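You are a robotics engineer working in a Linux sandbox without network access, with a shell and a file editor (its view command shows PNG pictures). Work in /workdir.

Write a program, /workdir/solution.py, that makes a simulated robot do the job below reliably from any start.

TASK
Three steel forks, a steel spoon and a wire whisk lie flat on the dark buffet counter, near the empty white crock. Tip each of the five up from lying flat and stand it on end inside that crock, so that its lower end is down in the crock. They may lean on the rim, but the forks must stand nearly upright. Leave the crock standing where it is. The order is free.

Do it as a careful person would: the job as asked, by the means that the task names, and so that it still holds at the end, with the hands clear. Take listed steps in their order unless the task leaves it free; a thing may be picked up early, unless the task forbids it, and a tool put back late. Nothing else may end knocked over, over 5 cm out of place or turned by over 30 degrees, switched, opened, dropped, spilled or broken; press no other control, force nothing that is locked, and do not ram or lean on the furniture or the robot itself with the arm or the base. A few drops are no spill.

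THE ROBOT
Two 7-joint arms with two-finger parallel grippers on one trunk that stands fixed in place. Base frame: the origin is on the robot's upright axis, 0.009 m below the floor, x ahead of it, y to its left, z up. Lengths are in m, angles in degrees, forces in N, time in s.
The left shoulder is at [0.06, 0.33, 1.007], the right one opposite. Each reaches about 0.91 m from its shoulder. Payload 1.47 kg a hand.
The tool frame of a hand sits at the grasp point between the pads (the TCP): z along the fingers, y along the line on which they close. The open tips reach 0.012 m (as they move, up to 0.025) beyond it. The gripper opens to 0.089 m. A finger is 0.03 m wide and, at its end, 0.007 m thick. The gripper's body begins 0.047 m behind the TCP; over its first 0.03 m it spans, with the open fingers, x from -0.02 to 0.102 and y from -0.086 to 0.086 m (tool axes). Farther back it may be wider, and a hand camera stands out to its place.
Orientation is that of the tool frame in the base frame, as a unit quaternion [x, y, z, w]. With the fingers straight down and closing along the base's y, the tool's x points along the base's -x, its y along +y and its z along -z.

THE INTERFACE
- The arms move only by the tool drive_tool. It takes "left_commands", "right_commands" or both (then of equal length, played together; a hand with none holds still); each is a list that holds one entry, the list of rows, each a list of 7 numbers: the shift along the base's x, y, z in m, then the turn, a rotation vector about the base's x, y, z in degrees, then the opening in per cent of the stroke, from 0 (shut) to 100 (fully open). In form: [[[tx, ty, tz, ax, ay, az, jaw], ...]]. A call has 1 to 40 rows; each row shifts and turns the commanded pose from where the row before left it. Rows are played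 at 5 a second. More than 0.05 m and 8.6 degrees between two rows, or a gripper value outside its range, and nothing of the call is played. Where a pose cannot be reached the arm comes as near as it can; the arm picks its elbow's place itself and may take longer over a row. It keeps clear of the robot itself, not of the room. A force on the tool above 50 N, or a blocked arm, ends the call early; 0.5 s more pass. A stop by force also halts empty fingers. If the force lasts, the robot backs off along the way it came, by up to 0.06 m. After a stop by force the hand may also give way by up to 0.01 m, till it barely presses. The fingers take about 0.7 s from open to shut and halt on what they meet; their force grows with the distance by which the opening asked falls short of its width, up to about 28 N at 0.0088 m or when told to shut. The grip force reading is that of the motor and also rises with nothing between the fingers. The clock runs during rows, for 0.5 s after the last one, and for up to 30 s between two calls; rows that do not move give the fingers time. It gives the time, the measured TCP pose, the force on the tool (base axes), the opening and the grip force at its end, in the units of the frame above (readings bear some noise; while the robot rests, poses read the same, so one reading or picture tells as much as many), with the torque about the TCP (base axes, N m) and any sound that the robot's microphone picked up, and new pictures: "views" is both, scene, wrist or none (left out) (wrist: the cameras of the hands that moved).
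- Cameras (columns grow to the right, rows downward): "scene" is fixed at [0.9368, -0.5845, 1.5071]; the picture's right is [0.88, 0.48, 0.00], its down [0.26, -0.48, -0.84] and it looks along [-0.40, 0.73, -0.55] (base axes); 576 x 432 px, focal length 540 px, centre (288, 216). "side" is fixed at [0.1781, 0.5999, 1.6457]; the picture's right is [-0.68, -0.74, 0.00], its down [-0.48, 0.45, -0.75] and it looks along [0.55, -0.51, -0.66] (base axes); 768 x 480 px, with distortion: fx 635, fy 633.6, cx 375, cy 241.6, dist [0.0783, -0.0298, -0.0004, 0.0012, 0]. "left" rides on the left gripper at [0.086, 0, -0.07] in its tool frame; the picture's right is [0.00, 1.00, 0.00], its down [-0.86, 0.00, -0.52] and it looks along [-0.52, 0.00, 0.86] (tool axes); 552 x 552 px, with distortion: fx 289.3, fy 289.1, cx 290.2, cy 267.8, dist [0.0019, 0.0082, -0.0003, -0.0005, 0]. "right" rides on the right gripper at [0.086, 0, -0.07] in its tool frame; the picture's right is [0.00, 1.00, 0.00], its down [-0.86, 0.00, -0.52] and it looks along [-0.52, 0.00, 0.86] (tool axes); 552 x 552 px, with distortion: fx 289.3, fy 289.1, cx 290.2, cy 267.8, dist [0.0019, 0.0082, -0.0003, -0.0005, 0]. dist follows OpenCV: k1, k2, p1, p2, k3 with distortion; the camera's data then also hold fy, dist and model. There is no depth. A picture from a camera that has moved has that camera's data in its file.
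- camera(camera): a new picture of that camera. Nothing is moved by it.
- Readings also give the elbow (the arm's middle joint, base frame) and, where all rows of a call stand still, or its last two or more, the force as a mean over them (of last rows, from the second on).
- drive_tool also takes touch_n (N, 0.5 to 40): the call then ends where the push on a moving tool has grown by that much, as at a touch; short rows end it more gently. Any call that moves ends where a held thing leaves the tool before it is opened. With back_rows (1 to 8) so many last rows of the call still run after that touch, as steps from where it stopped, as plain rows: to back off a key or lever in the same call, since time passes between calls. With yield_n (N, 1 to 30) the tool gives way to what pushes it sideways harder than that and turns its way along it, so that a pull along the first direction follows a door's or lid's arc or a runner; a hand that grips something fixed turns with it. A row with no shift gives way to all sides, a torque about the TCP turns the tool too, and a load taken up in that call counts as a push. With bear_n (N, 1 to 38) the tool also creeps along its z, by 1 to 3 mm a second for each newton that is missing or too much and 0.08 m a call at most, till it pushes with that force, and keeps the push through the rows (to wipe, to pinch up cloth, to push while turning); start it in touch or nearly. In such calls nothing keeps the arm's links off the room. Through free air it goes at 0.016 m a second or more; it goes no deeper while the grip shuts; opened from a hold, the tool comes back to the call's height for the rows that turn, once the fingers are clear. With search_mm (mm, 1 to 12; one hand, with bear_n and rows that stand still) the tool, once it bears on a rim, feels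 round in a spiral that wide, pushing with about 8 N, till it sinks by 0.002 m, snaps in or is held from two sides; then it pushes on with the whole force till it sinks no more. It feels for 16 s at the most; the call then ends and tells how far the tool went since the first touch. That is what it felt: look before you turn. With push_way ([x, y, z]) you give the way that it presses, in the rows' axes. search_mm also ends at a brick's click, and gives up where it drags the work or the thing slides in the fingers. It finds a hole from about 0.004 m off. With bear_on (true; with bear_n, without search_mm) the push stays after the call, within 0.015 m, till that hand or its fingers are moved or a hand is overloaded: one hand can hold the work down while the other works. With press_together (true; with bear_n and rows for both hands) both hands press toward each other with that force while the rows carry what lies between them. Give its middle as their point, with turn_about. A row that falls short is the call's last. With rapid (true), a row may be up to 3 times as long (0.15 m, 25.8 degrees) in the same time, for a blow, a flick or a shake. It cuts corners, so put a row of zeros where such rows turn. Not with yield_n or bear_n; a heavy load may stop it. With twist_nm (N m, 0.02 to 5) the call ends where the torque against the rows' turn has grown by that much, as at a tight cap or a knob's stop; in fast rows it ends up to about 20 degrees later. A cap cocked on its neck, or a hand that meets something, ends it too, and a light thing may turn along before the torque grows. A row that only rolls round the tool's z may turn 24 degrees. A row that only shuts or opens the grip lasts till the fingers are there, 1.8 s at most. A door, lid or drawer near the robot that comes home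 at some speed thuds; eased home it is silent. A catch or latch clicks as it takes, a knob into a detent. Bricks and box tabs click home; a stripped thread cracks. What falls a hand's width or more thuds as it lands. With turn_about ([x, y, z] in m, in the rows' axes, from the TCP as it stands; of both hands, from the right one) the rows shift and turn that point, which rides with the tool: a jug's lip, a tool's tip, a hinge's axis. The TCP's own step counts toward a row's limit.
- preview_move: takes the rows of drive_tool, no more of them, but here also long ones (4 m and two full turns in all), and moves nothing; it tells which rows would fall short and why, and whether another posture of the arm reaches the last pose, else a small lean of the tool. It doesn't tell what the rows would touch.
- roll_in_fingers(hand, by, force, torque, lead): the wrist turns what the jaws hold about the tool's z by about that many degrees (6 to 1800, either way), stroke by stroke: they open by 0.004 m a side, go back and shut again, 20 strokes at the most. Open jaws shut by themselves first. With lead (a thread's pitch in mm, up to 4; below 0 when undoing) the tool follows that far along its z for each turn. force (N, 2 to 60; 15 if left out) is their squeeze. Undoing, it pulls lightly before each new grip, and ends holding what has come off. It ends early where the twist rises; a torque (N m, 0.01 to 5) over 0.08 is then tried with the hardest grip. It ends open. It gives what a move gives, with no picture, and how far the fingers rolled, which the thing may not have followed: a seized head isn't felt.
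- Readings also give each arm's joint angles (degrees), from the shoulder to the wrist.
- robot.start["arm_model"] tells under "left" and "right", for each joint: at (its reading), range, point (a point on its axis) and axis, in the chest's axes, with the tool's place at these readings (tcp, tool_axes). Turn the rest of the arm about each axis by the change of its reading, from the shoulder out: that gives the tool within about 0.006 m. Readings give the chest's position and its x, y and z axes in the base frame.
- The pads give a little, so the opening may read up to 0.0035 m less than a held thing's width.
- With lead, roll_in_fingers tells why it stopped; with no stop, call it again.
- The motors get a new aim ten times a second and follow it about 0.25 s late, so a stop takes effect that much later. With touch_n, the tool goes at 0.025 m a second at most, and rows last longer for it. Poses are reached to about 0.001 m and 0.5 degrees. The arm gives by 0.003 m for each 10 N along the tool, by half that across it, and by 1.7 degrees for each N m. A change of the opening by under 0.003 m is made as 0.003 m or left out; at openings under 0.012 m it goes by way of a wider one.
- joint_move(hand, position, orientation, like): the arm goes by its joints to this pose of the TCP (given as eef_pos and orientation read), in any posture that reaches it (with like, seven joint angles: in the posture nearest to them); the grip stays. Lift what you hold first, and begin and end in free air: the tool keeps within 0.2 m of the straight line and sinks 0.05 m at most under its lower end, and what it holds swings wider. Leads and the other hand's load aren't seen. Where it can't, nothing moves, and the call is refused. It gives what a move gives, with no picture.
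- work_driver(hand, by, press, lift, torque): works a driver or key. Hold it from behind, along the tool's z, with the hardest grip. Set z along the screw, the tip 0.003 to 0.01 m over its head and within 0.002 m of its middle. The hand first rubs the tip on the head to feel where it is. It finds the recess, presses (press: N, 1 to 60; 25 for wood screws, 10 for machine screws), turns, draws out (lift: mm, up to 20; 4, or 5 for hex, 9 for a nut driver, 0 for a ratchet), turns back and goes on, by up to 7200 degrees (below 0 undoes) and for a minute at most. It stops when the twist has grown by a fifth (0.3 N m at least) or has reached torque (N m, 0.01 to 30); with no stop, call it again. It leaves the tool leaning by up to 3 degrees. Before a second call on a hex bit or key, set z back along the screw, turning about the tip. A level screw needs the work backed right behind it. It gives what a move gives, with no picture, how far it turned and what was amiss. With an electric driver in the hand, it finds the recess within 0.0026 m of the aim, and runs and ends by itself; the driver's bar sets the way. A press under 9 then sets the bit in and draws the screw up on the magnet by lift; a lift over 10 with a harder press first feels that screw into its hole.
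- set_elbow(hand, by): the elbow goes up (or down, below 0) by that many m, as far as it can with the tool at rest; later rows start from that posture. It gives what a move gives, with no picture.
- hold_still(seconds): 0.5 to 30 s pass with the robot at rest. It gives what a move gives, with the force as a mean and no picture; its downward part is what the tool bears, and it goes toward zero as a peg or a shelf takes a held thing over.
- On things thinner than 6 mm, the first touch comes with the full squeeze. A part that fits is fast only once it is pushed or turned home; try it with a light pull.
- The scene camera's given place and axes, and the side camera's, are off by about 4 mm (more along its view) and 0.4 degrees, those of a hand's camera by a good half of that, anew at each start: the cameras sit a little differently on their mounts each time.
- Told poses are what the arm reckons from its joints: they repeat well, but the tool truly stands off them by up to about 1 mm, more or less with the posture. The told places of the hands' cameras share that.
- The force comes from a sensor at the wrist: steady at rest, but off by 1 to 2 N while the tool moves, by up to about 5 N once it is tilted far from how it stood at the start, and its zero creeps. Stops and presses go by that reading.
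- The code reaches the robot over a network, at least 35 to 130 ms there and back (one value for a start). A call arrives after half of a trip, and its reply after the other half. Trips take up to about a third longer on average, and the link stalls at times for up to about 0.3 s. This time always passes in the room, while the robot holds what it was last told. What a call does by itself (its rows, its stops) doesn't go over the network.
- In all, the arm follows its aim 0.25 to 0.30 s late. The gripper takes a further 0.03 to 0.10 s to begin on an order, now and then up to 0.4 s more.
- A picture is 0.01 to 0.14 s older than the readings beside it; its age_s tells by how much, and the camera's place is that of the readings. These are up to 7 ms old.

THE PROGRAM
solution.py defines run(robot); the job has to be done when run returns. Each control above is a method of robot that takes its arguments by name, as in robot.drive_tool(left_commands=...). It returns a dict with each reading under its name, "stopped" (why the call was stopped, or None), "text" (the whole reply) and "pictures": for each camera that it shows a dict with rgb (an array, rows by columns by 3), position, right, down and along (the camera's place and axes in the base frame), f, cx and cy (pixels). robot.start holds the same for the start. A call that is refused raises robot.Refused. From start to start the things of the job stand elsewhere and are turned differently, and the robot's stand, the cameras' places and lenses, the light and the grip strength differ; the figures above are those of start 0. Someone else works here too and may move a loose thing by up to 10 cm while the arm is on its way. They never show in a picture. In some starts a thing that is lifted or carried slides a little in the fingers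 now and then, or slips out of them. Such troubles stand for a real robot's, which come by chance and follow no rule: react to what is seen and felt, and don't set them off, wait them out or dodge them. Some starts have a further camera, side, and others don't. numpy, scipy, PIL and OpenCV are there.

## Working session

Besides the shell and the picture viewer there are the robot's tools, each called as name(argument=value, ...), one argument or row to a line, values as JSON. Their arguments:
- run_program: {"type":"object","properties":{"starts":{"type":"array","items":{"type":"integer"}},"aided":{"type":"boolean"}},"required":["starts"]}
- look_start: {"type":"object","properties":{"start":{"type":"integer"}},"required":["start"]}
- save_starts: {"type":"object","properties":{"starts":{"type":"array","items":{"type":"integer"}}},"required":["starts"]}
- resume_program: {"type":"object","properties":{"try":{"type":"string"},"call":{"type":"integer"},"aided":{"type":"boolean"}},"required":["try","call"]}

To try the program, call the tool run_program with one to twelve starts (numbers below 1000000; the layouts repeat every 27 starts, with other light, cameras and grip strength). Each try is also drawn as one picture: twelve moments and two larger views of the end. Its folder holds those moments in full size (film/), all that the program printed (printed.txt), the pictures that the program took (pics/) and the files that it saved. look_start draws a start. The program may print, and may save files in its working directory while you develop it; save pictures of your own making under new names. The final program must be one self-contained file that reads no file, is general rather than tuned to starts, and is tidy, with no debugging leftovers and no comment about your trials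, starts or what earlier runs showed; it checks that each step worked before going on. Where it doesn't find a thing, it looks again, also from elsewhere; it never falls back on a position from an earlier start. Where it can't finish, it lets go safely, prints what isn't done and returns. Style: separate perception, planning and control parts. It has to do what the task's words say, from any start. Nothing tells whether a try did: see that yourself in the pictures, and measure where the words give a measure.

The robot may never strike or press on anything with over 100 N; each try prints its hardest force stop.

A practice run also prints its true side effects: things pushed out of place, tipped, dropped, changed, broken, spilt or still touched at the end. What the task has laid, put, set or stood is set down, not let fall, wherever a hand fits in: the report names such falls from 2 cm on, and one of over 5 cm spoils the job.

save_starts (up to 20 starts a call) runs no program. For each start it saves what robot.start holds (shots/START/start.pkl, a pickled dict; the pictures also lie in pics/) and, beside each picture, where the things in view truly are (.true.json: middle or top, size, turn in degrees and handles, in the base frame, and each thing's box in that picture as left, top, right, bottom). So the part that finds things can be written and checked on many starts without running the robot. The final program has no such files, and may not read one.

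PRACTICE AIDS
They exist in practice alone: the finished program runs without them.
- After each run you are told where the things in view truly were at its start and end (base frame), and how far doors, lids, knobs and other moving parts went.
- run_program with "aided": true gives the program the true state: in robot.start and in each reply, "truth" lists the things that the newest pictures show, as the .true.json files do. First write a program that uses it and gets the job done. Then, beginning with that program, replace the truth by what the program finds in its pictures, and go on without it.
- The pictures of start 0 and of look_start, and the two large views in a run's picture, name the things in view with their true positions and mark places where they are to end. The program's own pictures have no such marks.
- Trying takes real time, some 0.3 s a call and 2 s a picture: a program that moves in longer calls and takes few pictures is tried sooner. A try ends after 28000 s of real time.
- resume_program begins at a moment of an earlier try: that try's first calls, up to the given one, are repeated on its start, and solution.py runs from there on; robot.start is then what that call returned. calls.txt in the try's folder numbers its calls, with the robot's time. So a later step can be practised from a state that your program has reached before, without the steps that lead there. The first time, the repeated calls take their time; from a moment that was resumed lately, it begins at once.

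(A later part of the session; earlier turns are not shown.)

```bash
cd /workdir && cat src/f_plan.py
```

```text
def hand_balls(opening):
    """The gripper as rows of x, y, z and radius in the tool's axes."""
    pad, tip = opening / 2, 0.025 - 1.6 * opening ** 2
    balls = [(0.09, 0, -0.08, 0.026), (0.06, 0, -0.115, 0.02), (-0.043, 0, -0.098, 0.023)]
    balls += [(0, 0, z, 0.042) for z in (-0.11, -0.15, -0.19, -0.23, -0.27)]
    for side in (-1, 1):
        balls += [(x, side * (pad + 0.004), tip - 0.004, 0.004) for x in (-0.011, 0, 0.011)]
        balls += [(x, side * (pad + 0.006), z, 0.006) for x in (-0.009, 0.009) for z in (0.006, -0.01)]
        balls += [(0, side * (pad + 0.016), -0.03, 0.016), (0, side * (0.035 + pad / 2), -0.055, 0.02),
                  (0, side * 0.02, -0.075, 0.034)]
    return np.array(balls)


def utensil_balls(utensil):
    """The utensil as rows of x, y, z and radius."""
    if utensil.shape is WHISK:
        x = WHISK.stations(24)
        return np.column_stack([utensil.at(x), WHISK.half_width(x)])
    points = utensil.pose(outline(utensil.shape, 20)[0])
    return np.column_stack([points, np.full(len(points), 0.0015)])


def carried(balls, pose):
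    return np.column_stack([pose(balls[:, :3]), balls[:, 3]])


# The buffet's other things may stand anywhere in these boxes: their low and high corners,
# reckoned from the crock into the counter, to the left and up.
SURROUNDINGS = np.array([[(0.125, -1, 0.1), (1, 1, 1)],  # cereal dispensers
                         [(-0.65, 0.4, -1), (1, 1, 0.34)],  # milk jug, fruit bowl and chafing dish
                         [(0, -1, -1), (1, -0.16, 0.2)],  # toaster
                         [(-0.29, -1, -1), (-0.03, -0.21, 0.03)],  # bread board
                         [(-0.17, -1, -1), (-0.05, -0.25, 0.1)]])  # loaves


@dataclass
class Scene:
    """What is known of the room."""
    counter: Pose
    crock: np.ndarray
    lying: list
    standing: list
    idle_hand: np.ndarray

    def gap(self, balls, lying=True, give=0.0):
        """The least gap between these balls and the things of the scene; utensils may give a little."""
        centres, radii = balls[:, :3], balls[:, 3]
        x, y, z = (centres - self.crock).T
        beside = np.maximum(np.hypot(x, y) - CROCK_RADIUS - 0.004, CROCK_BORE - np.hypot(x, y))
        gaps = [np.hypot(beside.clip(0), (z - CROCK_HEIGHT).clip(0))]
        others = np.vstack([self.idle_hand] + [utensil_balls(u) for u in self.standing + self.lying * lying])
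        gaps.append((cdist(centres, others[:, :3]) - others[:, 3]).min(1) + give)
        return (np.min(gaps + [z] * lying, 0) - radii).min()

    def room(self, balls):
        """How far these balls keep out of the surroundings; below zero if they reach in."""
        places = ((balls[:, :3] - self.crock) @ self.counter.turn)[:, None]
        return (np.maximum(SURROUNDINGS[:, 0] - places, places - SURROUNDINGS[:, 1]).max(2) - balls[:, 3:]).min()


@dataclass
class Grasp:
    tool: Pose  # where the fingers shut
    held: Utensil  # in the tool's axes
    station: float  # where along the utensil the fingers hold it
    opening: float
    grounded: bool = False  # the fingertips shut along the counter
    posture: np.ndarray = None  # with the tool at HOVER above its pose

    @property
    def foot(self):
        return self.held.shape.foot

    @property
    def width(self):
        return min(self.opening, 2 * self.held.shape.half_width(self.station))

    @property
    def by_wires(self):
        return self.held.shape is WHISK and self.station > 0

    @property
    def slack(self):
        """How much wider the fingers open to let go in the crock."""
        return 0.048 if self.by_wires else 0.007

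    def balls(self):
        return np.vstack([hand_balls(self.width), utensil_balls(self.held)])


@dataclass
class Step:
    action: str  # "stand", "shift" or "slide"
    utensil: Utensil
    grasp: Grasp
    laid: Grasp = None  # the same grasp where the utensil is left on the counter


@dataclass
class Insertion:
    way_in: list  # tool poses from above the rim to the crock's floor
    way_over: list  # from there toward the rim
    way_out: list
    standing: Utensil  # as it comes to rest
    posture: np.ndarray  # at the first pose
    cost: float


HOVER = 0.06
SAME_POSTURE = 2.0  # no joint differs by more between postures with the wrist wound the same way
FINGER_CORNER = np.array([-0.015, 0.0, 0.024])
BRINK = -0.045  # the station of a fork or spoon that is laid on the counter's edge
# Where on the rim each kind leans, by choice: bearings from the far side toward the left.
RESTS = {SPOON: (-45, -65, -25, 60, -110, 180), WHISK: (45, 65, 20, 0, -45),
         FORK: (125, -125, 180, 137, -137, 170, -170, 112, -112, 155, -155, -97, 97, -85, 85)}
# How far from there its foot is set, and through what share of its lean the fingers guide it.
INSETS = {SPOON: 0.027, WHISK: 0.031, FORK: 0.023}
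GUIDED = {SPOON: (0.75, 0.55), WHISK: (0.87, 0.72, 0.55), FORK: (0.75, 0.55)}


class Planner:
    """Chooses grasps, places in the crock and ways between them that one arm can do."""

    def __init__(self, kinematics, scene):
        self.arm, self.scene = kinematics, scene
        self.random, self.variety = np.random.default_rng(0), 0.0
        self.blocked = []  # how the held utensil was to stand where it did not get down

    @property
    def outward(self):
        return heading_of(self.scene.crock - self.arm.shoulder)

    def ranked(self, choices):
        """Orders pairs of cost and choice; with some variety a choice that failed is not repeated."""
        return [choice for _, choice in sorted(choices, key=lambda c: c[0] + self.variety * self.random.random())]

    def posture_for(self, poses, near, within=np.inf):
        """A posture for the first pose from which the arm can follow the others, or None."""
        first = self.arm.postures(poses[0].place, poses[0].turn)
        roomy = np.array([self.scene.room(forearm) for forearm in self.arm.forearms(first)]) > 0
        elbow_up = np.abs(first[:, 2]) < 0.6 + 0.25 * self.variety
        first = first[roomy & elbow_up & (np.abs(first - near).max(1) < within)]
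        q, cost = first, self.arm.strain(first) + 0.1 * ((first - near) ** 2).sum(1)
        for pose in poses[1:] if len(first) else []:
            after, error = self.arm.descend(q, pose.place, pose.turn, 15)
            q, cost = after, cost + np.where(error < 5e-4, self.arm.strain(after) / len(poses), np.inf)
        return first[cost.argmin()] if np.isfinite(cost).any() else None

    def tip_grasps(self, utensil, ways, tilts, stations, height=0.0):
        """The fingertips go down to that height on both sides of the utensil; first choices first."""
        skews = (0,) if utensil.shape.turned_over else (0, -15, 15, -30, 30)
        for way, tilt, skew, station in itertools.product(ways, tilts, skews, stations):
            heading = heading_of(utensil.pose.turn[:, 0]) + way
            spot = utensil.pose([station, 0, height + abs(FINGER_CORNER[0] * np.sin(np.radians(tilt)))])
            square, tool = (Pose(spot - FINGER_CORNER[2] * turn[:, 2], turn)
                            for turn in (tool_turn(heading, tilt), tool_turn(heading + skew, tilt)))
            opening = 2 * utensil.shape.half_width(station) + 0.021 + abs(skew) / 2000
            cost = abs(wrap(heading - self.outward)) / 120 + tilts.index(tilt) / 3 + abs(skew) / 8
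            yield (cost + 2 * stations.index(station),
                   Grasp(tool, Utensil(utensil.shape, square.inverse() @ utensil.pose), station, opening, not height))

    def round_grasps(self, whisk, ways, cants, stations):
        """The fingers come down round the whisk, and may lean to either side of it; first choices first."""
        axis = whisk.pose.turn[:, 0]
        for way, tilt, cant, station in itertools.product(ways, range(-20, 31, 10), cants, stations):
            heading = heading_of(axis) + way
            turn = spin(axis, cant) @ tool_turn(heading, tilt)
            tool = Pose(whisk.at(station) - 0.008 * turn[:, 2], turn)
            opening = 2 * WHISK.half_width(station + 0.015) + 0.02
            balls = carried(hand_balls(opening), tool)
            tool = tool.moved(max(0, whisk.pose.place[2] - (balls[:, 2] - balls[:, 3]).min()) * UP)
            cost = abs(wrap(heading - self.outward)) / 90 + abs(tilt) / 20 + (cant / 10) ** 2 + stations.index(station)
            yield cost + 1.3, Grasp(tool, Utensil(WHISK, tool.inverse() @ whisk.pose), station, opening)

    def lifting_grasps(self, utensil):
        """Grasps to carry the utensil lying: on the whisk's handle, or where flatware rises from the counter."""
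        if utensil.shape is WHISK:
            return self.round_grasps(utensil, (0, 180), range(-45, 46, 15), (-0.05, -0.08, -0.115))
        stations = (-0.002, 0.018)
        if utensil.shape.turned_over:
            stations = () if utensil.shape.on_edge else (HEAD,) if utensil.shape == FORK else (-0.002, -0.02)
        return self.tip_grasps(utensil, (0, 180), (0, 20, 35, 50, -20), stations)

    def pressing_grasps(self, utensil):
        """The shut fingers press on the utensil with the edge of their tips."""
        shape = utensil.shape
        stations = (-0.075, -0.045, -0.1, -0.12) if shape is WHISK else (-0.05, -0.02, HEAD)
        for station, veer, tilt in itertools.product(stations, range(-90, 91, 15), (10, 30, 45, 58)):
            spot = utensil.pose(shape.spine(station) * [1, 1, shape is WHISK])
            turn = tool_turn(self.outward + veer, tilt)
            tool = Pose(spot - turn @ FINGER_CORNER, turn)
            if self.scene.counter.inverse()(spot)[0] > 0.015:
                yield (stations.index(station) + abs(veer) / 60 + tilt / 30,
                       Grasp(tool, Utensil(shape, tool.inverse() @ utensil.pose), station, 0.0))

    def handle_grasps(self, utensil):
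        """The pads take the whole end of a handle that stands out over the counter's edge."""
        station = utensil.shape.x[0] + 0.011
        for tilt in (45, 38, 30):
            turn = tool_turn(heading_of(utensil.pose.turn[:, 0]), tilt)
            tool = Pose(utensil.at(station) - 0.0125 * UP - turn @ FINGER_CORNER, turn)
            yield -tilt / 10, Grasp(tool, Utensil(utensil.shape, tool.inverse() @ utensil.pose), station, 0.036)

    def whisk_grasps(self, whisk):
        """The fingers slant onto the top of the handle from over the wires, or take the cone of wires."""
        yield from self.tip_grasps(whisk, (180,), (38, 32), (-0.036,), 0.009)
        yield from self.round_grasps(whisk, (0,), range(-16, 17, 8), (0.04, 0.07))

    def around(self, utensil):
        """The scene with every other utensil as an obstacle, even close to the counter."""
        others = [u for u in self.scene.standing + self.scene.lying if u is not utensil]
        return replace(self.scene, lying=[], standing=others)

    def roomy(self, balls, utensil=None, margin=0.01):
        """Whether these balls keep that margin from everything but the counter and that utensil."""
        return min(self.around(utensil).gap(balls, False), self.scene.room(balls)) > margin

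    def free_poses(self, poses, balls):
        """Those of the poses at which there is room for these balls; failing that, the first."""
        return [pose for pose in poses if self.roomy(carried(balls, pose))] or poses[:1]

    def doable(self, choices, utensil, near):
        """Those of the grasps that the open hand can come down to, the best first."""
        def intrusion(grasp):
            return max(0, 0.005 - self.scene.room(carried(hand_balls(grasp.opening), grasp.tool)))

        others = self.around(utensil)
        for grasp in self.ranked((cost + intrusion(grasp) / 0.005, grasp) for cost, grasp in choices):
            poses = [grasp.tool.moved(HOVER * UP), grasp.tool]
            above, down = (carried(hand_balls(grasp.opening), pose) for pose in poses)
            if min(others.room(above) + 0.005, others.gap(above, False), others.gap(down, False)) > 0.001:
                grasp.posture = self.posture_for(poses, near)
                if grasp.posture is not None:
                    yield grasp

    def overhangs(self, utensil):
        """Whether the handle lies flat and stands out far enough for the fingers to pass the counter's edge."""
        end, brink = self.scene.counter.inverse()(utensil.at(np.array([utensil.shape.x[0], BRINK])))[:, 0]
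        return end < -0.028 and brink - end > 0.03 and not utensil.shape.on_edge

    def end_grasp(self, utensil, near, pose=None):
        """The best grasp to stand the utensil in the crock with, as it lies or from that pose; or None."""
        laid = Utensil(utensil.shape, pose or utensil.pose)
        if laid.shape is not WHISK and not self.overhangs(laid):
            return None
        choices = self.whisk_grasps(laid) if laid.shape is WHISK else self.handle_grasps(laid)
        grasps = (grasp for grasp in self.doable(choices, utensil, near) if self.variety or self.forgiving(grasp))
        plans = ((self.insertion(grasp, grasp.posture), grasp) for grasp in grasps)
        found = list(itertools.islice((pair for pair in plans if pair[0]), 1 if laid.shape is WHISK else 3))
        return min(found, key=lambda pair: pair[0].cost)[1] if found else None

    def forgiving(self, grasp):
        """Whether there is still a way into the crock if a whisk held by its wires swings a little."""
        swung = replace(grasp, held=grasp.held.swung(grasp.station, 7))
        return not grasp.by_wires or self.insertion(swung, grasp.posture) is not None

    def brink_poses(self, utensil):
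        """Places for a fork or spoon with its handle out over the counter's edge."""
        counter = self.scene.counter
        for left, swing in itertools.product(np.arange(-0.18, 0.31, 0.02), (0, -15, 15)):
            turn = spin(UP, swing) @ counter.turn
            pose = Pose(counter([0, left, 0]) - BRINK * turn[:, 0], turn)
            yield np.linalg.norm(pose.place - utensil.pose.place) / 0.05 + abs(left) / 0.15 + abs(swing) / 15, pose

    def lengthwise_poses(self, whisk):
        """Places for the whisk at which it points toward the arm or away from it."""
        counter, swings = self.scene.counter, (0, 25, -25, 180, 155, -155)
        for inland, left, swing in itertools.product((0.13, 0.16), (0.14, 0.18, 0.22, 0.26), swings):
            pose = Pose(counter([inland, left, 0]), spin(UP, swing) @ counter.turn)
            yield np.linalg.norm(pose.place - whisk.pose.place) / 0.05 + abs(whisk.pose.twist_to(pose)[2]) / 40, pose

    def handier_poses(self, utensil):
        """Places on the counter that are nearer to the arm than where the utensil lies."""
        reach = np.linalg.norm(utensil.pose.place - self.arm.shoulder)
        for inland, left in itertools.product((0.005, 0.045), np.arange(-0.15, 0.28, 0.03)):
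            place = self.scene.counter([utensil.shape.x[-1] + inland, left, 0])
            if np.linalg.norm(place - self.arm.shoulder) < reach - 0.03:
                yield np.linalg.norm(place - self.arm.shoulder) / 0.03, Pose(place, utensil.pose.turn)

    def standing_step(self, utensil, near):
        """Takes the utensil from where it lies into the crock, if that can be done."""
        grasp = self.end_grasp(utensil, near)
        return grasp and Step("stand", utensil, grasp)

    def shifting_step(self, utensil, near):
        """Lays the utensil where its end is easier to take, if that can be done."""
        grasps = list(itertools.islice(self.doable(self.lifting_grasps(utensil), utensil, near), 6))
        ready = self.lengthwise_poses(utensil) if utensil.shape is WHISK else self.brink_poses(utensil)
        for choices, final in ((ready, True), (self.handier_poses(utensil), False)):
            for pose in self.ranked(choices):
                if not self.roomy(utensil_balls(Utensil(utensil.shape, pose)), utensil, 0.02):
                    continue
                for grasp in grasps:
                    laid = replace(grasp, tool=pose @ grasp.held.pose.inverse())
                    if any(self.doable([(0, laid)], utensil, grasp.posture)):
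                        if not final or self.end_grasp(utensil, laid.posture, pose):
                            return Step("shift", utensil, grasp, laid)
                        break
        return None

    def sliding_step(self, utensil, near):
        """Presses on a utensil that is hard to lift, and slides it toward the open counter."""
        if not self.variety and any(self.doable(self.lifting_grasps(utensil), utensil, near)):
            return None
        counter, others = self.scene.counter, self.around(utensil)
        least = min(0.003, others.gap(utensil_balls(utensil), False) - 0.001)
        toward = heading_of(counter([0.1, 0.05, 0]) - utensil.pose.place)
        ways = level(toward + np.array([0, 35, -35, 70, -70, 105, -105]))
        for grasp in self.doable(self.pressing_grasps(utensil), utensil, near):
            for shift in np.vstack([0.06 * ways, 0.02 * ways]):
                swept = np.vstack([carried(grasp.balls(), grasp.tool.moved(part)) for part in np.linspace(0, shift, 7)])
                laid = replace(grasp, tool=grasp.tool.moved(shift))
                if (counter.inverse()(utensil.pose.place + shift)[0] > 0.04 and others.gap(swept, False) > least
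                        and any(self.doable([(0, laid)], utensil, grasp.posture))):
                    return Step("slide", utensil, grasp, laid)
        return None

    def next_step(self, near):
        """A step for the kind of utensil that is due, or one that makes room for it; or None."""
        lying = self.ranked((WANTED.index(u.shape) * 5 - self.overhangs(u), u) for u in self.scene.lying)
        due = [u for u in lying if u.shape == lying[0].shape]
        inland = [u for u in lying if u.shape is not WHISK and not self.overhangs(u)]
        for plan, utensils in self.ranked([(0, (self.standing_step, due)), (4, (self.shifting_step, due + inland)),
                                           (5, (self.sliding_step, due + inland)), (9, (self.standing_step, lying)),
                                           (10, (self.shifting_step, lying))]):
            for utensil in dict.fromkeys(utensils):
                step = plan(utensil, near)
                if step:
                    return step
        return None

    @staticmethod
    def upright(grasp, foot, heading, toward=0.0, lean=0.0):
        """The tool's pose with the utensil on that foot, leaning that way, and the fingers on that heading."""
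        low, high = grasp.held.at(grasp.foot), grasp.held.at(-grasp.foot)
        turn = Rot.align_vectors([UP, level(heading)], [unit(high - low), UP], [1e4, 1])[0].as_matrix()
        turn = spin(level(toward + 90), lean) @ turn
        return Pose(foot - turn @ low, turn)

    def resting_lean(self, grasp, foot, heading, toward):
        """How far the utensil leans that way until it touches the crock's wall."""
        balls = carried(utensil_balls(grasp.held), self.upright(grasp, np.zeros(3), heading))
        leans = np.arange(0, 40, 0.25)
        x, y, z = (balls[:, :3] @ spin(level(toward + 90), -leans) + foot - self.scene.crock).T
        touching = (np.hypot(x, y) + balls[:, 3:] > CROCK_BORE) & (z < CROCK_HEIGHT + 0.004)
        return leans[touching.any(0).argmax()]

    def stances(self, grasp):
        """Ways for the held utensil to stand: its foot, the fingers' heading, the way it leans, the
        share of that lean through which the fingers guide it, and how far others may have to give."""
        shape = grasp.held.shape
        taken = [other.at(other.shape.foot) for other in self.scene.standing + self.blocked]
        face = heading_of((self.upright(grasp, np.zeros(3), 0) @ grasp.held.pose).turn[:, 2])
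        for (rank, bearing), heading in itertools.product(enumerate(RESTS[shape]), range(-50, 51, 10)):
            askew = 0 if grasp.by_wires else wrap(2 * (heading + face - bearing)) / 2
            aslant = 0 if shape == SPOON else askew  # only the spoon rolls on its foot
            toward, inset = self.outward + bearing + aslant, INSETS[shape] + 0.007 * abs(np.tan(np.radians(aslant)))
            foot = self.at_crock(*CROCK_BORE * level(bearing)[:2], CROCK_FLOOR) - inset * level(toward)
            crowding = sum(max(0, 0.02 - np.linalg.norm((foot - other)[:2])) for other in taken)
            for guided, give in itertools.product(GUIDED[shape], (0, 0.004, 0.008)):
                cost = rank + abs(askew) / 20 + abs(heading) / 30 + 3 * (1 - guided) + (give + crowding) / 0.0005
                if abs(askew) <= 40:
                    yield cost, (cost, foot, self.outward + heading, toward, guided, give)

    def insertion(self, grasp, near, within=np.inf):
        """The best way to stand the held utensil in a free place in the crock, or None."""
        def clear(balls, poses, margin):
            swept = np.vstack([carried(balls, pose) for pose in poses])
            return min(self.scene.gap(swept, False, give), self.scene.room(swept)) > margin

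        out_of_reach = set()
        for cost, foot, heading, toward, guided, give in self.ranked(self.stances(grasp)):
            lean = self.resting_lean(grasp, foot, heading, toward)
            way_over = [self.upright(grasp, foot, heading, toward, share * guided * lean) for share in (0.3, 0.65, 1)]
            back = way_over[-1].moved(-0.06 * way_over[-1].turn[:, 2])
            way_out = [back, back.moved(0.04 * UP - 0.04 * level(self.outward))]
            if not (clear(utensil_balls(grasp.held), way_over, 0.001)
                    and clear(hand_balls(grasp.width + grasp.slack), way_over[-1:] + way_out, 0.003)):
                continue
            for tilt_back in (0, 8, 16):
                way_in = [self.upright(grasp, foot + (CROCK_HEIGHT + 0.01) * UP, heading, self.outward, -tilt_back),
                          self.upright(grasp, foot + 0.06 * UP, heading), way_over[0].moved(0.012 * UP), way_over[0]]
                if (*foot, heading, tilt_back) not in out_of_reach and clear(grasp.balls(), way_in, 0.002):
                    posture = self.posture_for(way_in + way_over[-1:] + way_out, near, within)
                    if posture is not None:
                        rest = self.upright(grasp, foot, heading, toward, lean) @ grasp.held.pose
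                        return Insertion(way_in, way_over[1:], way_out, Utensil(grasp.held.shape, rest), posture, cost)
                    out_of_reach.add((*foot, heading, tilt_back))
        return None

    def at_crock(self, ahead, left, up):
        return self.scene.crock + spin(UP, self.outward) @ [ahead, left, up]

    def tipping_poses(self, grasp, heading):
        """Poses with the held utensil on end just over the counter, near where it lay.

        It leans away from the counter's edge, so that it would not topple to the floor.
        """
        ahead, left, _ = (grasp.tool(grasp.held.pose.place) - self.scene.crock) @ spin(UP, self.outward)
        if grasp.by_wires:  # the counter bears the handle meanwhile, or it would turn in the fingers
            choices = itertools.product((0, 25, -25), (15, 30), (left, 0.16), (0.02, 0.06, -0.02, 0.1))
            return [self.upright(grasp, self.at_crock(ahead - back, side, 0.007), heading + veer, heading + veer, lean)
                    for veer, lean, side, back in choices]
        inland = heading_of(self.scene.counter.turn[:, 0])
        choices = itertools.product((0.03, 0.075), (-0.11, -0.15), (np.clip(left, -0.08, 0.15), -0.08),
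                                    ((50, 20), (-60, 20), (0, 0)), (0, -25, 25))
        return [self.upright(grasp, self.at_crock(ahead, side, up), heading + veer,
                             inland + aside * np.sign(side + 0.045), lean)
                for up, ahead, side, (aside, lean), veer in choices]

    def peering_poses(self, left):
        """Poses from which the hand's camera looks over the rim into the crock."""
        return [Pose(self.at_crock(ahead, left, up), tool_turn(self.outward - 200 * left, tilt))
                for ahead in (-0.14, -0.18) for up in (0.22, 0.27) for tilt in (55, 45)]

    def sweep(self, postures, balls):
        """For each posture: the middle of the hand's load on the plan, and its lowest height."""
        centres = np.array([tool(balls[:, :3]) for tool in self.arm.tools(postures)])
        return np.column_stack([centres[..., :2].mean(1), (centres[..., 2] - balls[:, 3]).min(1)])

    def passable(self, way, balls):
        """Whether the load and the forearm keep clear all the way, or as clear as at its ends."""
        def gaps(postures):
            for tool, forearm in zip(self.arm.tools(postures), self.arm.forearms(postures)):
                moving = np.vstack([carried(balls, tool), forearm])
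                yield self.scene.gap(moving), self.scene.room(moving)

        margins = np.min([(0.015, 0.015), *gaps(way[[0, -1]])], 0) - 0.003
        return all((pair > margins).all() for pair in gaps(way))

    def routes(self, start, goal, balls):
        """Ways, as rows of postures, that lead to the goal without touching anything.

        The joints turn evenly while the middle of the hand's load goes straight and its lowest
        point changes height evenly; where that is blocked the way bulges up, aside or toward the robot.
        """
        straight = np.linspace(*self.sweep([start, goal], balls), 25)
        bulges = itertools.product((0, -0.05, -0.1, -0.16), (0, 0.06, -0.06, 0.12, -0.12), (0, 0.03, 0.08, 0.15))
        for bulge in sorted(bulges, key=np.linalg.norm):
            way = np.linspace(start, goal, len(straight))
            wanted = straight + np.outer(np.sin(np.linspace(0, np.pi, len(way))), spin(UP, self.outward) @ bulge)
            for _ in range(3):
                tcp, turn = self.arm.forward(way)[:2]
                way[1:-1] = self.arm.descend(way, tcp + wanted - self.sweep(way, balls), turn, 4, lever=0.05)[0][1:-1]
            if self.passable(way, balls):
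                yield way

    def stops(self, way, balls):
        """As few postures of the way as keep to it when the joints turn evenly from one to the next."""
        wanted = self.sweep(way, balls)
        for count in range(len(way), 1, -1):
            leg = np.linspace(way[0], way[count - 1], count)
            if (np.abs(self.sweep(leg, balls) - wanted[:count]) < [0.1, 0.1, 0.02]).all() and self.passable(leg, balls):
                break
        return [leg[-1]] + (self.stops(way[count - 1:], balls) if count < len(way) else [])
```

```bash
cd /workdir && grep -v '^\s*$' runs/050_start1094/printed.txt | awk '/^ *18[2-9] /{p=1} /^ *203 /{p=0} p' | cut -c1-330
```

```text
      182 drive r {} t 387.4 [0.581, -0.2064, 0.897] F [-0.8, 1.0, 0.4] w 0.0167 q [1, 17, 30, 118, -65, 62, 123]  
      0      > fo [0.629, -0.27, 0.884] y-53 t2
# pick f [0.63, -0.27, 0.85] -53 s1.00 aim - st -0.074 w 0.0167 [ 0 -1  3] t2
      0      > fo [0.629, -0.269, 0.884] y-53 t2
      184 drive r {} t 393.8 [0.6674, -0.288, 1.0371] F [-0.5, 1.1, -0.1] w 0.0167 q [-7, 37, 41, 68, -59, 100, -95]  
      0      > fo [0.646, -0.299, 0.961] y176 t79
      186 drive r {} t 397.0 [0.6776, -0.4342, 1.164] F [-1.0, 1.3, 0.3] w 0.0167 q [-30, 17, 42, 81, -56, 76, -99]  
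      0      > fo [0.683, -0.446, 1.085] y131 t89
      187 drive l {'views': 'wrist'} t 397.8 [0.6505, 0.0402, 1.2688] F [0.4, -0.5, 0.4] w 0.0888 q [0, 29, 12, 54, 58, 84, -79]  
      0      > fo [0.683, -0.445, 1.085] y132 t89
# inspect True crock [0. 0. 0] score 0.00 shift [ 0.  0. -0] turn [0. 0. 0] err [-1  1 -1] t89
      188 drive r {'touch_n': 2} t 402.0 [0.678, -0.432, 1.0848] F [-0.9, 0.9, 0.5] w 0.0167 q [-31, 17, 40, 92, -58, 68, -90]  stopped in row 18 (right hand): the force on the tool changed by as much as was asked; the
      0      > wh [0.715, -0.442, 0.983] y95 t87; sp [0.67, -0.475, 0.93] y-51 t87; fo [0.684, -0.443, 1.006] y133 t89
      189 drive r {} t 404.3 [0.6781, -0.4329, 1.1641] F [-0.7, 1.0, 0.3] w 0.0167 q [-28, 16, 40, 81, -56, 76, -98]  
      0      > fo [0.684, -0.445, 1.085] y116 t89
# BLOCKED 148
      191 drive r {} t 407.1 [0.6524, -0.4643, 1.1648] F [-0.6, 0.8, 1.0] w 0.0167 q [-50, -6, 37, 110, -9, 30, -162]  
      0      > fo [0.665, -0.469, 1.085] y163 t89
      192 drive l {'views': 'wrist'} t 407.9 [0.6504, 0.0402, 1.2688] F [0.6, -0.6, 0.5] w 0.0888 q [0, 29, 12, 54, 58, 84, -79]  
      0      > fo [0.665, -0.469, 1.085] y162 t89
# inspect True crock [0. 0. 0] score 0.00 shift [ 0.  0. -0] turn [0. 0. 0] err [-2  0  0] t89
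      193 drive r {'touch_n': 2} t 414.0 [0.6499, -0.4625, 1.0445] F [-0.5, 0.4, 0.8] w 0.0167 q [-50, 0, 36, 124, -33, 11, -142]  stopped in row 27 (right hand): the force on the tool changed by as much as was asked; the
      0      > sp [0.662, -0.476, 0.931] y-56 t76; fo [0.67, -0.471, 0.966] y-25 t96
      194 drive r {} t 417.2 [0.6526, -0.4635, 1.1645] F [-0.9, 0.6, 0.5] w 0.0167 q [-46, -5, 33, 110, -10, 30, -162]  
      0      > fo [0.671, -0.472, 1.085] y-30 t95
# BLOCKED 148
      196 drive r {} t 418.9 [0.682, -0.4449, 1.1651] F [-1.0, 0.2, 0.5] w 0.0167 q [-42, 5, 38, 97, -32, 45, -133]  
      0      > fo [0.696, -0.453, 1.085] y-19 t92
      197 drive r {} t 420.6 [0.6821, -0.4439, 1.1652] F [-0.7, 0.6, 0.8] w 0.0365 q [-42, 5, 38, 97, -32, 45, -133]  
      0      > wh [0.701, -0.439, 0.982] y106 t78; sp [0.662, -0.469, 0.931] y-65 t74; fo [0.677, -0.46, 0.924] y-82 t123
      198 drive r {} t 421.8 [0.6821, -0.4439, 1.1652] F [-0.8, 0.7, 0.7] w 0.0365 q [-42, 5, 38, 97, -32, 45, -133]  
# DROP fork foot [23.  2. 15.] lean 3 toward -7 [([15, -10, 1], 0), ([7, 0, 1], 0), ([23, 0, 7], 123)]
Looking again: dropped for practice
      199 joint r {} t 426.6 [0.6957, -0.0645, 1.07] F [-0.6, 0.2, 0.9] w 0.0365 q [34, 18, -6, 92, -44, 41, 68]  
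      200 drive r {} t 428.6 [0.6958, -0.0642, 1.07] F [-0.6, 0.1, 1.0] w 0.0883 q [34, 19, -6, 92, -44, 41, 68]  
      201 drive r {'views': 'wrist'} t 429.5 [0.6959, -0.0642, 1.0701] F [-0.8, 0.3, 0.8] w 0.0883 q [34, 19, -6, 92, -44, 41, 68]  
      202 joint r {} t 431.1 [0.5857, -0.1519, 1.0699] F [-0.5, 0.9, 0.6] w 0.0883 q [43, 9, -8, 100, -47, 74, 101] [-4, 0, 4, 0, 0, 1, 0] 
```

```bash
cd /workdir && cat src/a_head.py src/c_find.py
```

```text
"""Stands three forks, a spoon and a whisk on end in the cutlery crock.

The arm nearer to the crock finds the things with its hand camera; the other one watches the crock
from the side. A fork or spoon is first laid with its handle out over the counter's edge, where the
fingers can take the handle's whole end. Each utensil is tipped up just over the counter, lowered
into the crock until the floor is felt, leant toward the rim, let go and checked from two sides.
The spoon and the whisk lean on the far rim. The forks go in last, with their feet close to the
wall, which keeps them nearly upright. After a step that failed, the counter is searched anew.

Lengths are in m and angles in degrees, joint angles in radians.
"""
import copy
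import itertools
from collections import Counter
from dataclasses import dataclass, field, replace

import cv2
import numpy as np
from scipy import ndimage
from scipy.interpolate import interp1d
from scipy.spatial.distance import cdist
from scipy.spatial.transform import Rotation as Rot, Slerp

# ======================================================================================
# Geometry and the shapes of the things
# ======================================================================================

UP = np.array([0.0, 0.0, 1.0])
CROCK_RADIUS, CROCK_BORE, CROCK_HEIGHT, CROCK_FLOOR = 0.0545, 0.049, 0.135, 0.004


def unit(v):
    return v / np.linalg.norm(v, axis=-1, keepdims=True)


def level(heading):
    """The level unit vector(s) of that heading."""
    a = np.radians(heading)
    return np.stack([np.cos(a), np.sin(a), np.zeros_like(a)], -1)


def heading_of(v):
    return np.degrees(np.arctan2(v[..., 1], v[..., 0]))


def wrap(angle):
    return (angle + 180) % 360 - 180


def spin(axis, angle):
    return Rot.from_rotvec(np.multiply.outer(angle, axis), degrees=True).as_matrix()


def tool_turn(heading, tilt, roll=0.0):
    """Tool axes with the fingers tilted up from straight down; at roll 0 the camera is on top."""
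    return spin(UP, heading) @ spin([0, 1, 0], -tilt) @ np.diag([1.0, -1, -1]) @ spin(UP, roll)


@dataclass
class Pose:
    place: np.ndarray
    turn: np.ndarray

    def __call__(self, points):
        return np.asarray(points) @ self.turn.T + self.place

    def __matmul__(self, other):
        return Pose(self(other.place), self.turn @ other.turn)

    def inverse(self):
        return Pose(-self.place @ self.turn, self.turn.T)

    def moved(self, shift):
        return Pose(self.place + shift, self.turn)

    def twist_to(self, other):
        return Rot.from_matrix(other.turn @ self.turn.T).as_rotvec(degrees=True)


@dataclass(frozen=True)
class Shape:
    """A utensil as it lies: x runs from the handle's end to the head, z is up from the counter.

    Shapes of one name are equal, whichever face they lie on.
    """
    name: str
    x: list = field(compare=False)
    half_widths: list = field(compare=False)
    heights: list = field(compare=False)
    face: Pose = field(compare=False, default_factory=lambda: Pose(np.zeros(3), np.eye(3)))

    @property
    def foot(self):
        """The station of the end that goes down into the crock."""
        return self.x[0 if self is WHISK else -1]

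    @property
    def turned_over(self):
        return self.face.turn[2, 2] < 0

    @property
    def on_edge(self):
        return abs(self.face.turn[2, 1]) > 0.3

    def half_width(self, x):
        return np.interp(x, self.x, self.half_widths)

    def slope(self, x):
        return (self.half_width(x + 0.001) - self.half_width(x - 0.001)) / 0.002

    def spine(self, x, side=0):
        """Points on its middle line at these stations, or on its right (-1) or left (1) edge."""
        return self.face(np.stack([x, side * self.half_width(x), np.interp(x, self.x, self.heights)], -1))

    def stations(self, count):
        return np.linspace(self.x[0] + 0.002, self.x[-1] - 0.002, count)

    def faces(self):
        """The ways a fork or spoon can lie: as usual, turned over onto its heavier end, or on either edge."""
        yield self
        handle, neck = self.x[1:3]
        heavy = handle if self is FORK else self.x[-1]
        for contacts in (([heavy, heavy, neck], np.array([1, -1, 1])),
                         ([handle, HEAD, neck], 1), ([handle, HEAD, neck], -1)):
            a, b, c = self.spine(*contacts)
            normal = np.cross(b - a, c - a)
            turn = Rot.align_vectors([UP, [1, 0, 0]], [unit(-normal * normal[2]), [1, 0, 0]], [1e4, 1])[0].as_matrix()
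            yield replace(self, face=Pose((0.0015 - turn[2] @ a) * UP, turn))


HEAD = 0.06  # the station at which a fork or spoon is widest
FORK = Shape("fork", [-0.085, -0.076, 0.0155, 0.036, 0.052, 0.085],
             [0.0045, 0.0078, 0.004, 0.010, 0.0117, 0.0112],
             [0.002, 0.002, 0.0125, 0.0055, 0.0025, 0.003])
SPOON = Shape("spoon", [-0.083, -0.073, 0.018, 0.040, 0.047, 0.061, 0.073, 0.081, 0.083],
              [0.0045, 0.008, 0.004, 0.006, 0.0125, 0.0175, 0.0165, 0.0105, 0.007],
              [0.002, 0.003, 0.013, 0.0055, 0.007, 0.007, 0.007, 0.008, 0.008])
WHISK = Shape("whisk", [-0.144, -0.133, -0.019, -0.015, 0.020, 0.060, 0.085, 0.105, 0.125, 0.138, 0.144],
              [0.005, 0.010, 0.010, 0.005, 0.011, 0.022, 0.0265, 0.027, 0.021, 0.012, 0.002],
              [0.009, 0.010, 0.018, 0.018, 0.020, 0.023, 0.025, 0.026, 0.028, 0.029, 0.029])
HANDLE_END = Shape("handle's end", [-0.084, -0.075, -0.048], [0.0045, 0.0078, 0.0067], [0.002, 0.002, 0.005])
FLATWARE = [*FORK.faces(), *SPOON.faces()]
WANTED = [SPOON, WHISK, FORK, FORK, FORK]  # in the order in which they go into the crock


@dataclass(eq=False)
class Utensil:
    shape: Shape
    pose: Pose
    score: float = 0.0

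    def at(self, x):
        return self.pose(self.shape.spine(x))

    def spine(self, count=15):
        return self.at(self.shape.stations(count))

    def swung(self, station, angle):
        """The utensil with its head tipped down about that station."""
        pivot, turn = self.shape.spine(station), spin([0, 1, 0], angle)
        return replace(self, pose=self.pose @ Pose(pivot - turn @ pivot, turn))

    def overlap(self, other):
        """The share of its length that runs within the other utensil, seen from above."""
        gaps = cdist(self.spine()[:, :2], other.spine(40)[:, :2])
        return (gaps < other.shape.half_width(other.shape.stations(40)) + 0.005).any(1).mean()


CELL = 0.0025


def mean_seen(values, weights=1):
    """The mean over those views that see each place."""
    return np.nansum(values * weights, 0) / ((np.isfinite(values) * weights).sum(0) + 1e-9)


def outline(shape, count):
    """Points on the edge of a fork or spoon, and the outward directions there."""
    x = shape.stations(count)
    points, outward = [], []
    for side, end in ((-1, shape.x[0]), (1, shape.x[-1])):
        points += [shape.spine(x, side), shape.spine(np.full(4, end), np.linspace(-0.85, 0.85, 4))]
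        outward += [unit(np.outer(-shape.slope(x), [1, 0, 0]) + [0, side, 0]), np.tile([side, 0, 0], (4, 1))]
    return np.vstack(points), np.vstack(outward) @ shape.face.turn.T


def flatware_likeness(shape, views, places, turns, coarse):
    """For each pose: how clearly the outline shows as brighter than the ground, in views that face it."""
    points, outward = outline(shape, 30)
    gap, blur = (0.003, 1.5) if coarse else (0.001, 0.7)
    inner, outer = (places[:, None] + (points + g * outward) @ turns.transpose(0, 2, 1) for g in (-gap, gap))
    steps = np.array([np.log((v.brightness(inner, blur) + 0.1) / (v.brightness(outer, blur) + 0.1)) for v in views])
    facing = np.square([(turns @ shape.face.turn[:, 2] * unit(places - v.origin)).sum(1) for v in views])
    seen = np.maximum(np.isfinite(steps).any(0).sum(1), 0.7 * len(points))
    return mean_seen(np.tanh(steps / 0.6), facing[..., None]).sum(1) / seen


def ridge_likeness(shape, views, places, turns, coarse):
    """For each pose of a fork on its edge, whose faces may be dark: how well the grain follows its upper edge."""
    ridge = places[:, None] + shape.spine(shape.stations(31), np.sign(shape.face.turn[2, 1])) @ turns.transpose(0, 2, 1)
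    points, along = (ridge[:, 1:] + ridge[:, :-1]) / 2, unit(np.diff(ridge, axis=1))
    grains, blur = [], 3.0 if coarse else 1.5
    for view in views:
        across = unit(np.cross(along, points - view.origin))
        on, *beside = (view.grain(points + gap * across, along, across, blur) for gap in (0, -0.02, 0.02))
        grains.append(on - 0.5 * np.nansum(beside, 0))
    return mean_seen(np.array(grains)).mean(1)


def whisk_probes():
    """Stations along the whisk, offsets across it, the directions of the grain there, and weights."""
    def patch(x, shares, weight, fan=0, margin=0.0, angle=0.0):
        x, share = (a.ravel() for a in np.meshgrid(x, shares))
        return [x, share * (WHISK.half_width(x) + margin),
                angle + fan * np.degrees(np.arctan(share * WHISK.slope(x))), np.full(len(x), weight / len(x))]

    handle, wires = np.linspace(-0.127, -0.027, 10), np.linspace(-0.005, 0.14, 20)
    return np.hstack([patch(handle, [-0.9, -0.3, 0.3, 0.9], 0.4),
                      patch(handle, [-1, 1], -0.4, margin=0.008),
                      patch([-0.133, -0.018, 0.141], [-0.5, 0.5], 0.06, angle=90),
                      patch(wires, [-0.95, -0.6, 0.6, 0.95], 1.3, fan=1),
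                      patch(wires, [-0.95, -0.6, 0.6, 0.95], -0.8, fan=-1),  # a straight edge does not fan out
                      patch(wires, [-1, 1], -0.5, fan=1, margin=0.008)])


def whisk_likeness(shape, views, places, turns, coarse):
    """For each pose: how well the pictures' grain follows the handle and wires, and only them."""
    x, offset, angle, weight = whisk_probes()
    cos, sin, _ = level(angle).T[..., None]
    spine, axis = places[:, None] + shape.spine(x) @ turns.transpose(0, 2, 1), turns[:, None, :, 0]
    grains = []
    for view in views:
        sideways = unit(np.cross(axis, places[:, None] - view.origin))
        grains.append(view.grain(spine + offset[:, None] * sideways, cos * axis + sin * sideways,
                                 cos * sideways - sin * axis, 3.0 if coarse else 1.5))
    return mean_seen(np.array(grains)) @ weight


def fit_utensil(guess, views, spread, pivot=0.0, likeness=None):
    """Refines a pose by shifts and turns of about that spread, in its own axes at that station."""
    shape, centre = guess.shape, guess.shape.spine(pivot)
    likeness = likeness or (whisk_likeness if shape is WHISK else flatware_likeness)

    def poses(changes):
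        turns = guess.pose.turn @ Rot.from_rotvec(changes[:, 3:], degrees=True).as_matrix()
        return guess.pose(centre + changes[:, :3]) - turns @ centre, turns

    def score(steps, coarse):
        return likeness(shape, views, *poses(steps * spread), coarse)

    best = np.zeros(6)
    for coarse, width in ((True, 1.0), (False, 0.3)):
        best, _ = climb(lambda s: score(s, coarse) - 0.004 * (s ** 2).sum(1), best, [width] * 6, 7)
    places, turns = poses(best[None] * spread)
    return Utensil(shape, Pose(places[0], turns[0]), score(best[None], likeness is flatware_likeness)[0])


def scan(shape, grid, plans, probes, weights):
    """Slides and turns probes over plans of the counter; gives the poses of highest weighted sum."""
    half = int(np.abs(probes).max() / CELL) + 5
    axes = unit(np.array([grid[1, 0], grid[0, 1]]) - grid[0, 0])
    headings, scores = np.arange(0, 360, 4.0), []
    for heading in headings:
        cells = tuple((axes @ spin(UP, heading) @ probes.T / CELL).round().astype(int) + half)
        scores.append(0)
        for plan, weight in zip(plans, weights(heading)):
            kernel = np.zeros((2 * half + 1,) * 2, np.float32)
            np.add.at(kernel, cells, weight)
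            scores[-1] += cv2.filter2D(plan.astype(np.float32), -1, kernel, borderType=cv2.BORDER_CONSTANT)
    top, which = np.max(scores, 0), np.argmax(scores, 0)
    peaks = sorted(zip(*np.nonzero(top == ndimage.maximum_filter(top, 7))), key=lambda cell: -top[cell])
    return distinct(Utensil(shape, Pose(grid[p], spin(UP, headings[which[p]])), top[p]) for p in peaks[:60])


def distinct(utensils):
    """Of utensils that lie in one place, keeps the one that shows best."""
    kept = []
    for utensil in sorted(utensils, key=lambda u: -u.score):
        if all(utensil.overlap(other) < 0.35 for other in kept):
            kept.append(utensil)
    return kept


def plan_grid(middle, heading, near, far, half_width):
    """Places on the counter in rows across that heading."""
    return middle + np.moveaxis(np.mgrid[near:far:CELL, -half_width:half_width:CELL], 0, -1) @ spin(UP, heading).T[:2]


def plan_grain(views, grid):
    """The grain at these places, along the base's x and along its diagonal."""
    return [mean_seen(np.array([v.grain(grid, level(a), level(a + 90), 2.0) for v in views])) for a in (0.0, 45.0)]


def find_counter(views, crock):
    """The pose of the counter's front edge before the crock, with x into the counter; or None.

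    Doors, drawers and the floor show straight lines too, but only the edge has plain stone behind it.
    """
    edges = []
    for heading in heading_of(crock) + np.arange(-36, 37, 0.75):
        grid = plan_grid(crock, heading, -0.4, -0.06, 0.3)[:, ::4]
        grains = [v.grain(grid, level(heading + 90), level(heading), 1.5) for v in views]
        streaks = np.nan_to_num(np.fmin.reduce(grains)).mean(1)
        onset = streaks[:-24] - np.max([streaks[behind:behind - 24] for behind in range(4, 24)], 0)
        edges.append((onset.max(), Pose(grid[onset.argmax()].mean(0), spin(UP, heading))))
    score, edge = max(edges, key=lambda pair: pair[0])
    return edge if score > 0.35 else None


LYING = np.array([0.008, 0.003, 0.003, 0, 0, 3])


def search_grid(counter):
    return plan_grid(counter([0, 0.1, 0]), heading_of(counter.turn[:, 0]), -0.06, 0.52, 0.5)


def within(utensils, counter, low, high=(1, 1)):
    """Those of the utensils that have their middle between these corners, in from the edge and to the left."""
    places = ((utensil, counter.inverse()(utensil.pose.place)[:2]) for utensil in utensils)
    return [utensil for utensil, place in places if (place > low).all() and (place < high).all()]


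def both_ways(seeds, shapes):
    """Each of the shapes in the place of each seed, pointing either way."""
    return [Utensil(shape, seed.pose @ Pose(np.zeros(3), spin(UP, way)))
            for seed in seeds for shape in shapes for way in (0, 180)]


def find_flatware(views, counter):
    """Forks and spoons on each of their faces, fitted to the bright streaks on the counter."""
    grid = search_grid(counter)
    dimmest = np.fmin.reduce([v.brightness(grid + 0.007 * UP) for v in views])  # glare is not in all views
    streaks = ndimage.white_tophat(np.log(np.nan_to_num(dimmest, nan=1.0) + 0.1), 15) * np.isfinite(dimmest)
    points, outward = outline(FORK, 30)
    seeds = scan(FORK, grid, [streaks], np.vstack([points - 0.003 * outward, points + 0.005 * outward]),
                 lambda heading: [np.repeat([1, -1], len(points)) / len(points)])
    guesses = both_ways(within(seeds, counter, (0.005, -0.32))[:8], FLATWARE)
    fits = [fit_utensil(guess, views, LYING * 1.5) for guess in guesses]
    return [replace(fit, score=fit.score - 0.04 * fit.shape.turned_over) for fit in fits]


def find_ridges(views, counter):
    """Forks on their edges, fitted to the thin lines on the open part of the counter; the clearest first."""
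    grid, corners = search_grid(counter), ((0.025, -0.19), (0.28, 0.31))
    probes = np.array([(x, y, 0) for y in (0, -0.025, 0.025) for x in FORK.stations(30)])
    seeds = scan(FORK, grid, plan_grain(views, grid + 0.012 * UP), probes,
                 lambda heading: np.outer(level(2 * heading), np.repeat([1, -0.5, -0.5], 30)))
    guesses = both_ways(within(seeds, counter, *corners)[:6], [face for face in FORK.faces() if face.on_edge])
    fits = [fit_utensil(guess, views, LYING * 2, likeness=ridge_likeness) for guess in guesses]
    return distinct(fit for fit in within(fits, counter, *corners) if fit.score > 0.74)


def find_whisk(views, counter):
    """What looks like the whisk lying on the counter, the clearest first."""
    grid = search_grid(counter)
    x, offset, angle, weight = whisk_probes()
    seeds = scan(WHISK, grid, plan_grain(views, grid + 0.02 * UP), np.column_stack([x, offset, 0 * x]),
                 lambda heading: level(2 * (heading + angle)).T * weight)
    return distinct(fit_utensil(seed, views, LYING * 1.5) for seed in within(seeds, counter, (0.005, -0.18))[:4])


def find_utensils(views, scene, missing, thorough=False):
    """Those of the missing utensils that lie on the counter; one that is known may show less clearly."""
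    counter, ring = scene.counter, scene.crock + CROCK_RADIUS * level(np.arange(0, 360, 15))
    for view in views:
        view.hide(np.vstack([ring + 0.03 * UP, ring + CROCK_HEIGHT * UP]))
    known = [fit_utensil(utensil, views, LYING) for utensil in scene.lying]
    new = find_flatware(views, counter) + (find_whisk(views, counter) if WHISK in missing else [])
    clear = [u for u in known if u.score > 0.45] + [u for u in new if u.score > 0.54]
    clear.sort(key=lambda u: (u.shape is not WHISK, -u.score))
    found, missing = [], list(missing)
    for utensil in clear + (find_ridges(views, counter) if thorough else []):
        if utensil.shape in missing and all(utensil.overlap(other) < 0.35 for other in found):
            utensil.pose.place[2] = counter.place[2]
            found.append(utensil)
            missing.remove(utensil.shape)
    return found


def fit_hanging_whisk(whisk, views, station):
    """The whisk as it hangs from the fingers at that station, where it may have swung."""
    fits = [fit_utensil(whisk.swung(station, angle), views, np.array([0.004, 0.002, 0.002, 0, 4, 2]), station)
            for angle in (0, -10, -20, 8)]
    return max(fits, key=lambda seen: seen.score - np.linalg.norm(whisk.pose.twist_to(seen.pose)) / 300)


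def leaning_poses(shape, crock):
    """Places and turns with the utensil's foot on the crock's floor and its shaft anywhere on the rim."""
    bearing, lean = np.mgrid[0:360:4.0, 6:36:3.0].reshape(2, -1)
    turns = spin(UP, bearing) @ spin([0, 1, 0], lean + (-86 if shape is WHISK else 90))
    reach = CROCK_BORE - shape.half_width(0) - CROCK_HEIGHT * np.tan(np.radians(lean))
    return crock + CROCK_FLOOR * UP + reach[:, None] * level(bearing) - turns @ shape.spine(shape.foot), turns


def find_standing_whisk(views, crock):
    """The whisk as it leans anywhere on the crock's rim, or None."""
    places, turns = leaning_poses(WHISK, crock)
    fits = [fit_utensil(Utensil(WHISK, Pose(places[i], turns[i])), views, np.array([0.002, 0.006, 0.006, 0, 4, 4]))
            for i in np.argsort(-whisk_likeness(WHISK, views, places, turns, True))[:3]]
    seen = max(fits, key=lambda whisk: whisk.score)
    return seen if seen.score > 0.44 else None


def find_standing_flatware(expected, views, earlier):
    """The fork or spoon, if a new handle's end shows over the rim where that pose puts it; else None."""
    station, handle_end = np.mean(HANDLE_END.x), Utensil(HANDLE_END, expected.pose @ expected.shape.face)
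    changes = [view.change_since(before, expected.at(station)) for view, before in zip(views, earlier)]
    score = fit_utensil(handle_end, changes, np.array([0.003, 0.006, 0.006, 15, 3, 3]), station).score
    return replace(expected, score=score) if score > 0.55 else None
```

```bash
cd /workdir && cat dev/vl.py; cat dev/b.sh; cat dev/g.sh; cat dev/r.sh; cat dev/z_drop.py
```

```text
# vl.py RUN step[,step] [max] : overlay pictures taken in these steps
exec(open('dev/base.py').read())
def U_(t): return Utensil(SH[t[0]],Pose(t[1],t[2]),t[3])
def steps(run):
    R=pickle.load(open(glob.glob(f'runs/{run}/log.pkl')[0],'rb')); pics=[]
    for name,n,d in R:
        if name=='pic': pics.append(d)
        elif name!='start': yield name,n,d,pics; pics=[]
if __name__=='__main__':
    ims=[]
    for run in sys.argv[1].split(','):
      for name,n,d,pics in steps(run):
        if name in sys.argv[2].split(',') or str(n) in sys.argv[2].split(','):
            us=[U_(t) for t in d['lying']+d['standing']]+[U_(t[0]) for t in d['held'] if name!='aim']
            for p in pics:
                im=draw(vw(p),us if not os.environ.get('RAW') else [],d['crock'] if not os.environ.get('RAW') else None); cv2.putText(im,f'{run} {name} {n}',(5,545),0,0.6,(255,255,0),2); ims.append(im)
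    sl=eval('slice(%s)'%(sys.argv[3] if len(sys.argv)>3 else 12))
    ims=ims[sl]; mont(ims,'dev/m.png',4 if len(ims)>6 else 3 if len(ims)>4 else 2,460 if len(ims)>6 else None)
#!/bin/bash
cd /workdir; cat src/*.py > solution.py
if [ "$1" != final ]; then echo "_run=run" >> solution.py; cat dev/z_log.py >> solution.py; fi
python3 -m py_compile solution.py && wc -l solution.py; python3 -m pyflakes solution.py 2>/dev/null
true
#!/bin/bash
# g.sh RUN -> compact summary
for d in /workdir/runs/$1*; do echo "== $(basename $d)"; grep -v '^      [0-9]' $d/printed.txt | grep -v '^$' | grep -v '^# pick' | grep -v '^# inspect True crock \[0. 0. 0\]' | python3 -c "
import sys,re
out=''
for l in sys.stdin:
    l=l.rstrip()
    if l.startswith('# confirm'):
        m=re.match(r'# confirm (\[.*?\]) dz (\S+) (\S+), (\[.*?\]) (.*)',l); d=eval(m[1]); last=m[5].split(' | ')[-1]
        out+=' <%d,%d%s dz%s %s %s>'%(d[0],d[1],(',give%d'%d[5] if d[5] else '')+(',g55' if d[3]<70 else ''),m[2],m[3],re.sub(' +',' ',last))
    elif l.startswith(('# survey','# map_scene')):
        out+='\n'+l[2:5]+' '+re.search(r'edge \S+ \S+',l)[0]+' '+' '.join(a+b for a,b in re.findall(r'([wfs]) \[.*?\] \S+ s(\S+)',l))
    else: out+='\n'+l[:${2:-130}]
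print(out.strip())
"; done
#!/bin/bash
cd /workdir; dev/b.sh; cat dev/z_resume.py >> solution.py; echo "_resume('$1',$2)" >> solution.py

# ---- practice: let go of a carried utensil now and then, to exercise the recovery ----
_D={'on':False,'left':3}
def _mark(name):
    old=getattr(Job,name)
    def new(self,poses,grasp=None,like=None):
        if 'R' not in _D: _D['R']=np.random.default_rng(int(abs(self.scene.crock[0])*1e7))
        _D['on']=grasp is not None and abs(poses[0](grasp.held.at(0.08))[2]-poses[0](grasp.held.at(-0.08))[2])>0.1; _D['g']=grasp; _D['j']=self
        try: return old(self,poses,grasp,like)
        finally: _D['on']=False
    setattr(Job,name,new)
_mark('travel')
_play=Arm.play
def _p2(self,rows,**o):
    if _D['on'] and _D['left'] and _D['R'].random()<0.22:
        _D['left']-=1; _D['on']=False; g=_D['g']; up=abs(self.tool(g.held.at(0.08))[2]-self.tool(g.held.at(-0.08))[2])>0.1
        n=int(len(rows)*(_D['R'].uniform(0.1,0.6) if up else _D['R'].uniform(0.4,1)))+1
        s=_play(self,rows[:n],**o)
        if s: return s
        C=_D['j'].scene.counter.inverse()@self.tool; f,t=C(g.held.at(g.foot)),C(g.held.at(-g.foot))
        self.set_opening(self.width+0.02); self.set_opening(self.width)
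        T=[(np.round(100*_D['j'].scene.counter.inverse()(x['centre'])).astype(int).tolist(),x['tilt']) for x in _T['t'] if x['name']==g.held.shape.name]
        print('# DROP',g.held.shape.name,'foot',np.round(100*f),'lean %.0f toward %.0f'%(np.degrees(np.arccos(unit(t-f)[2])),heading_of(t-f)),T)
        return 'dropped for practice'
    return _play(self,rows,**o)
Arm.play=_p2
```

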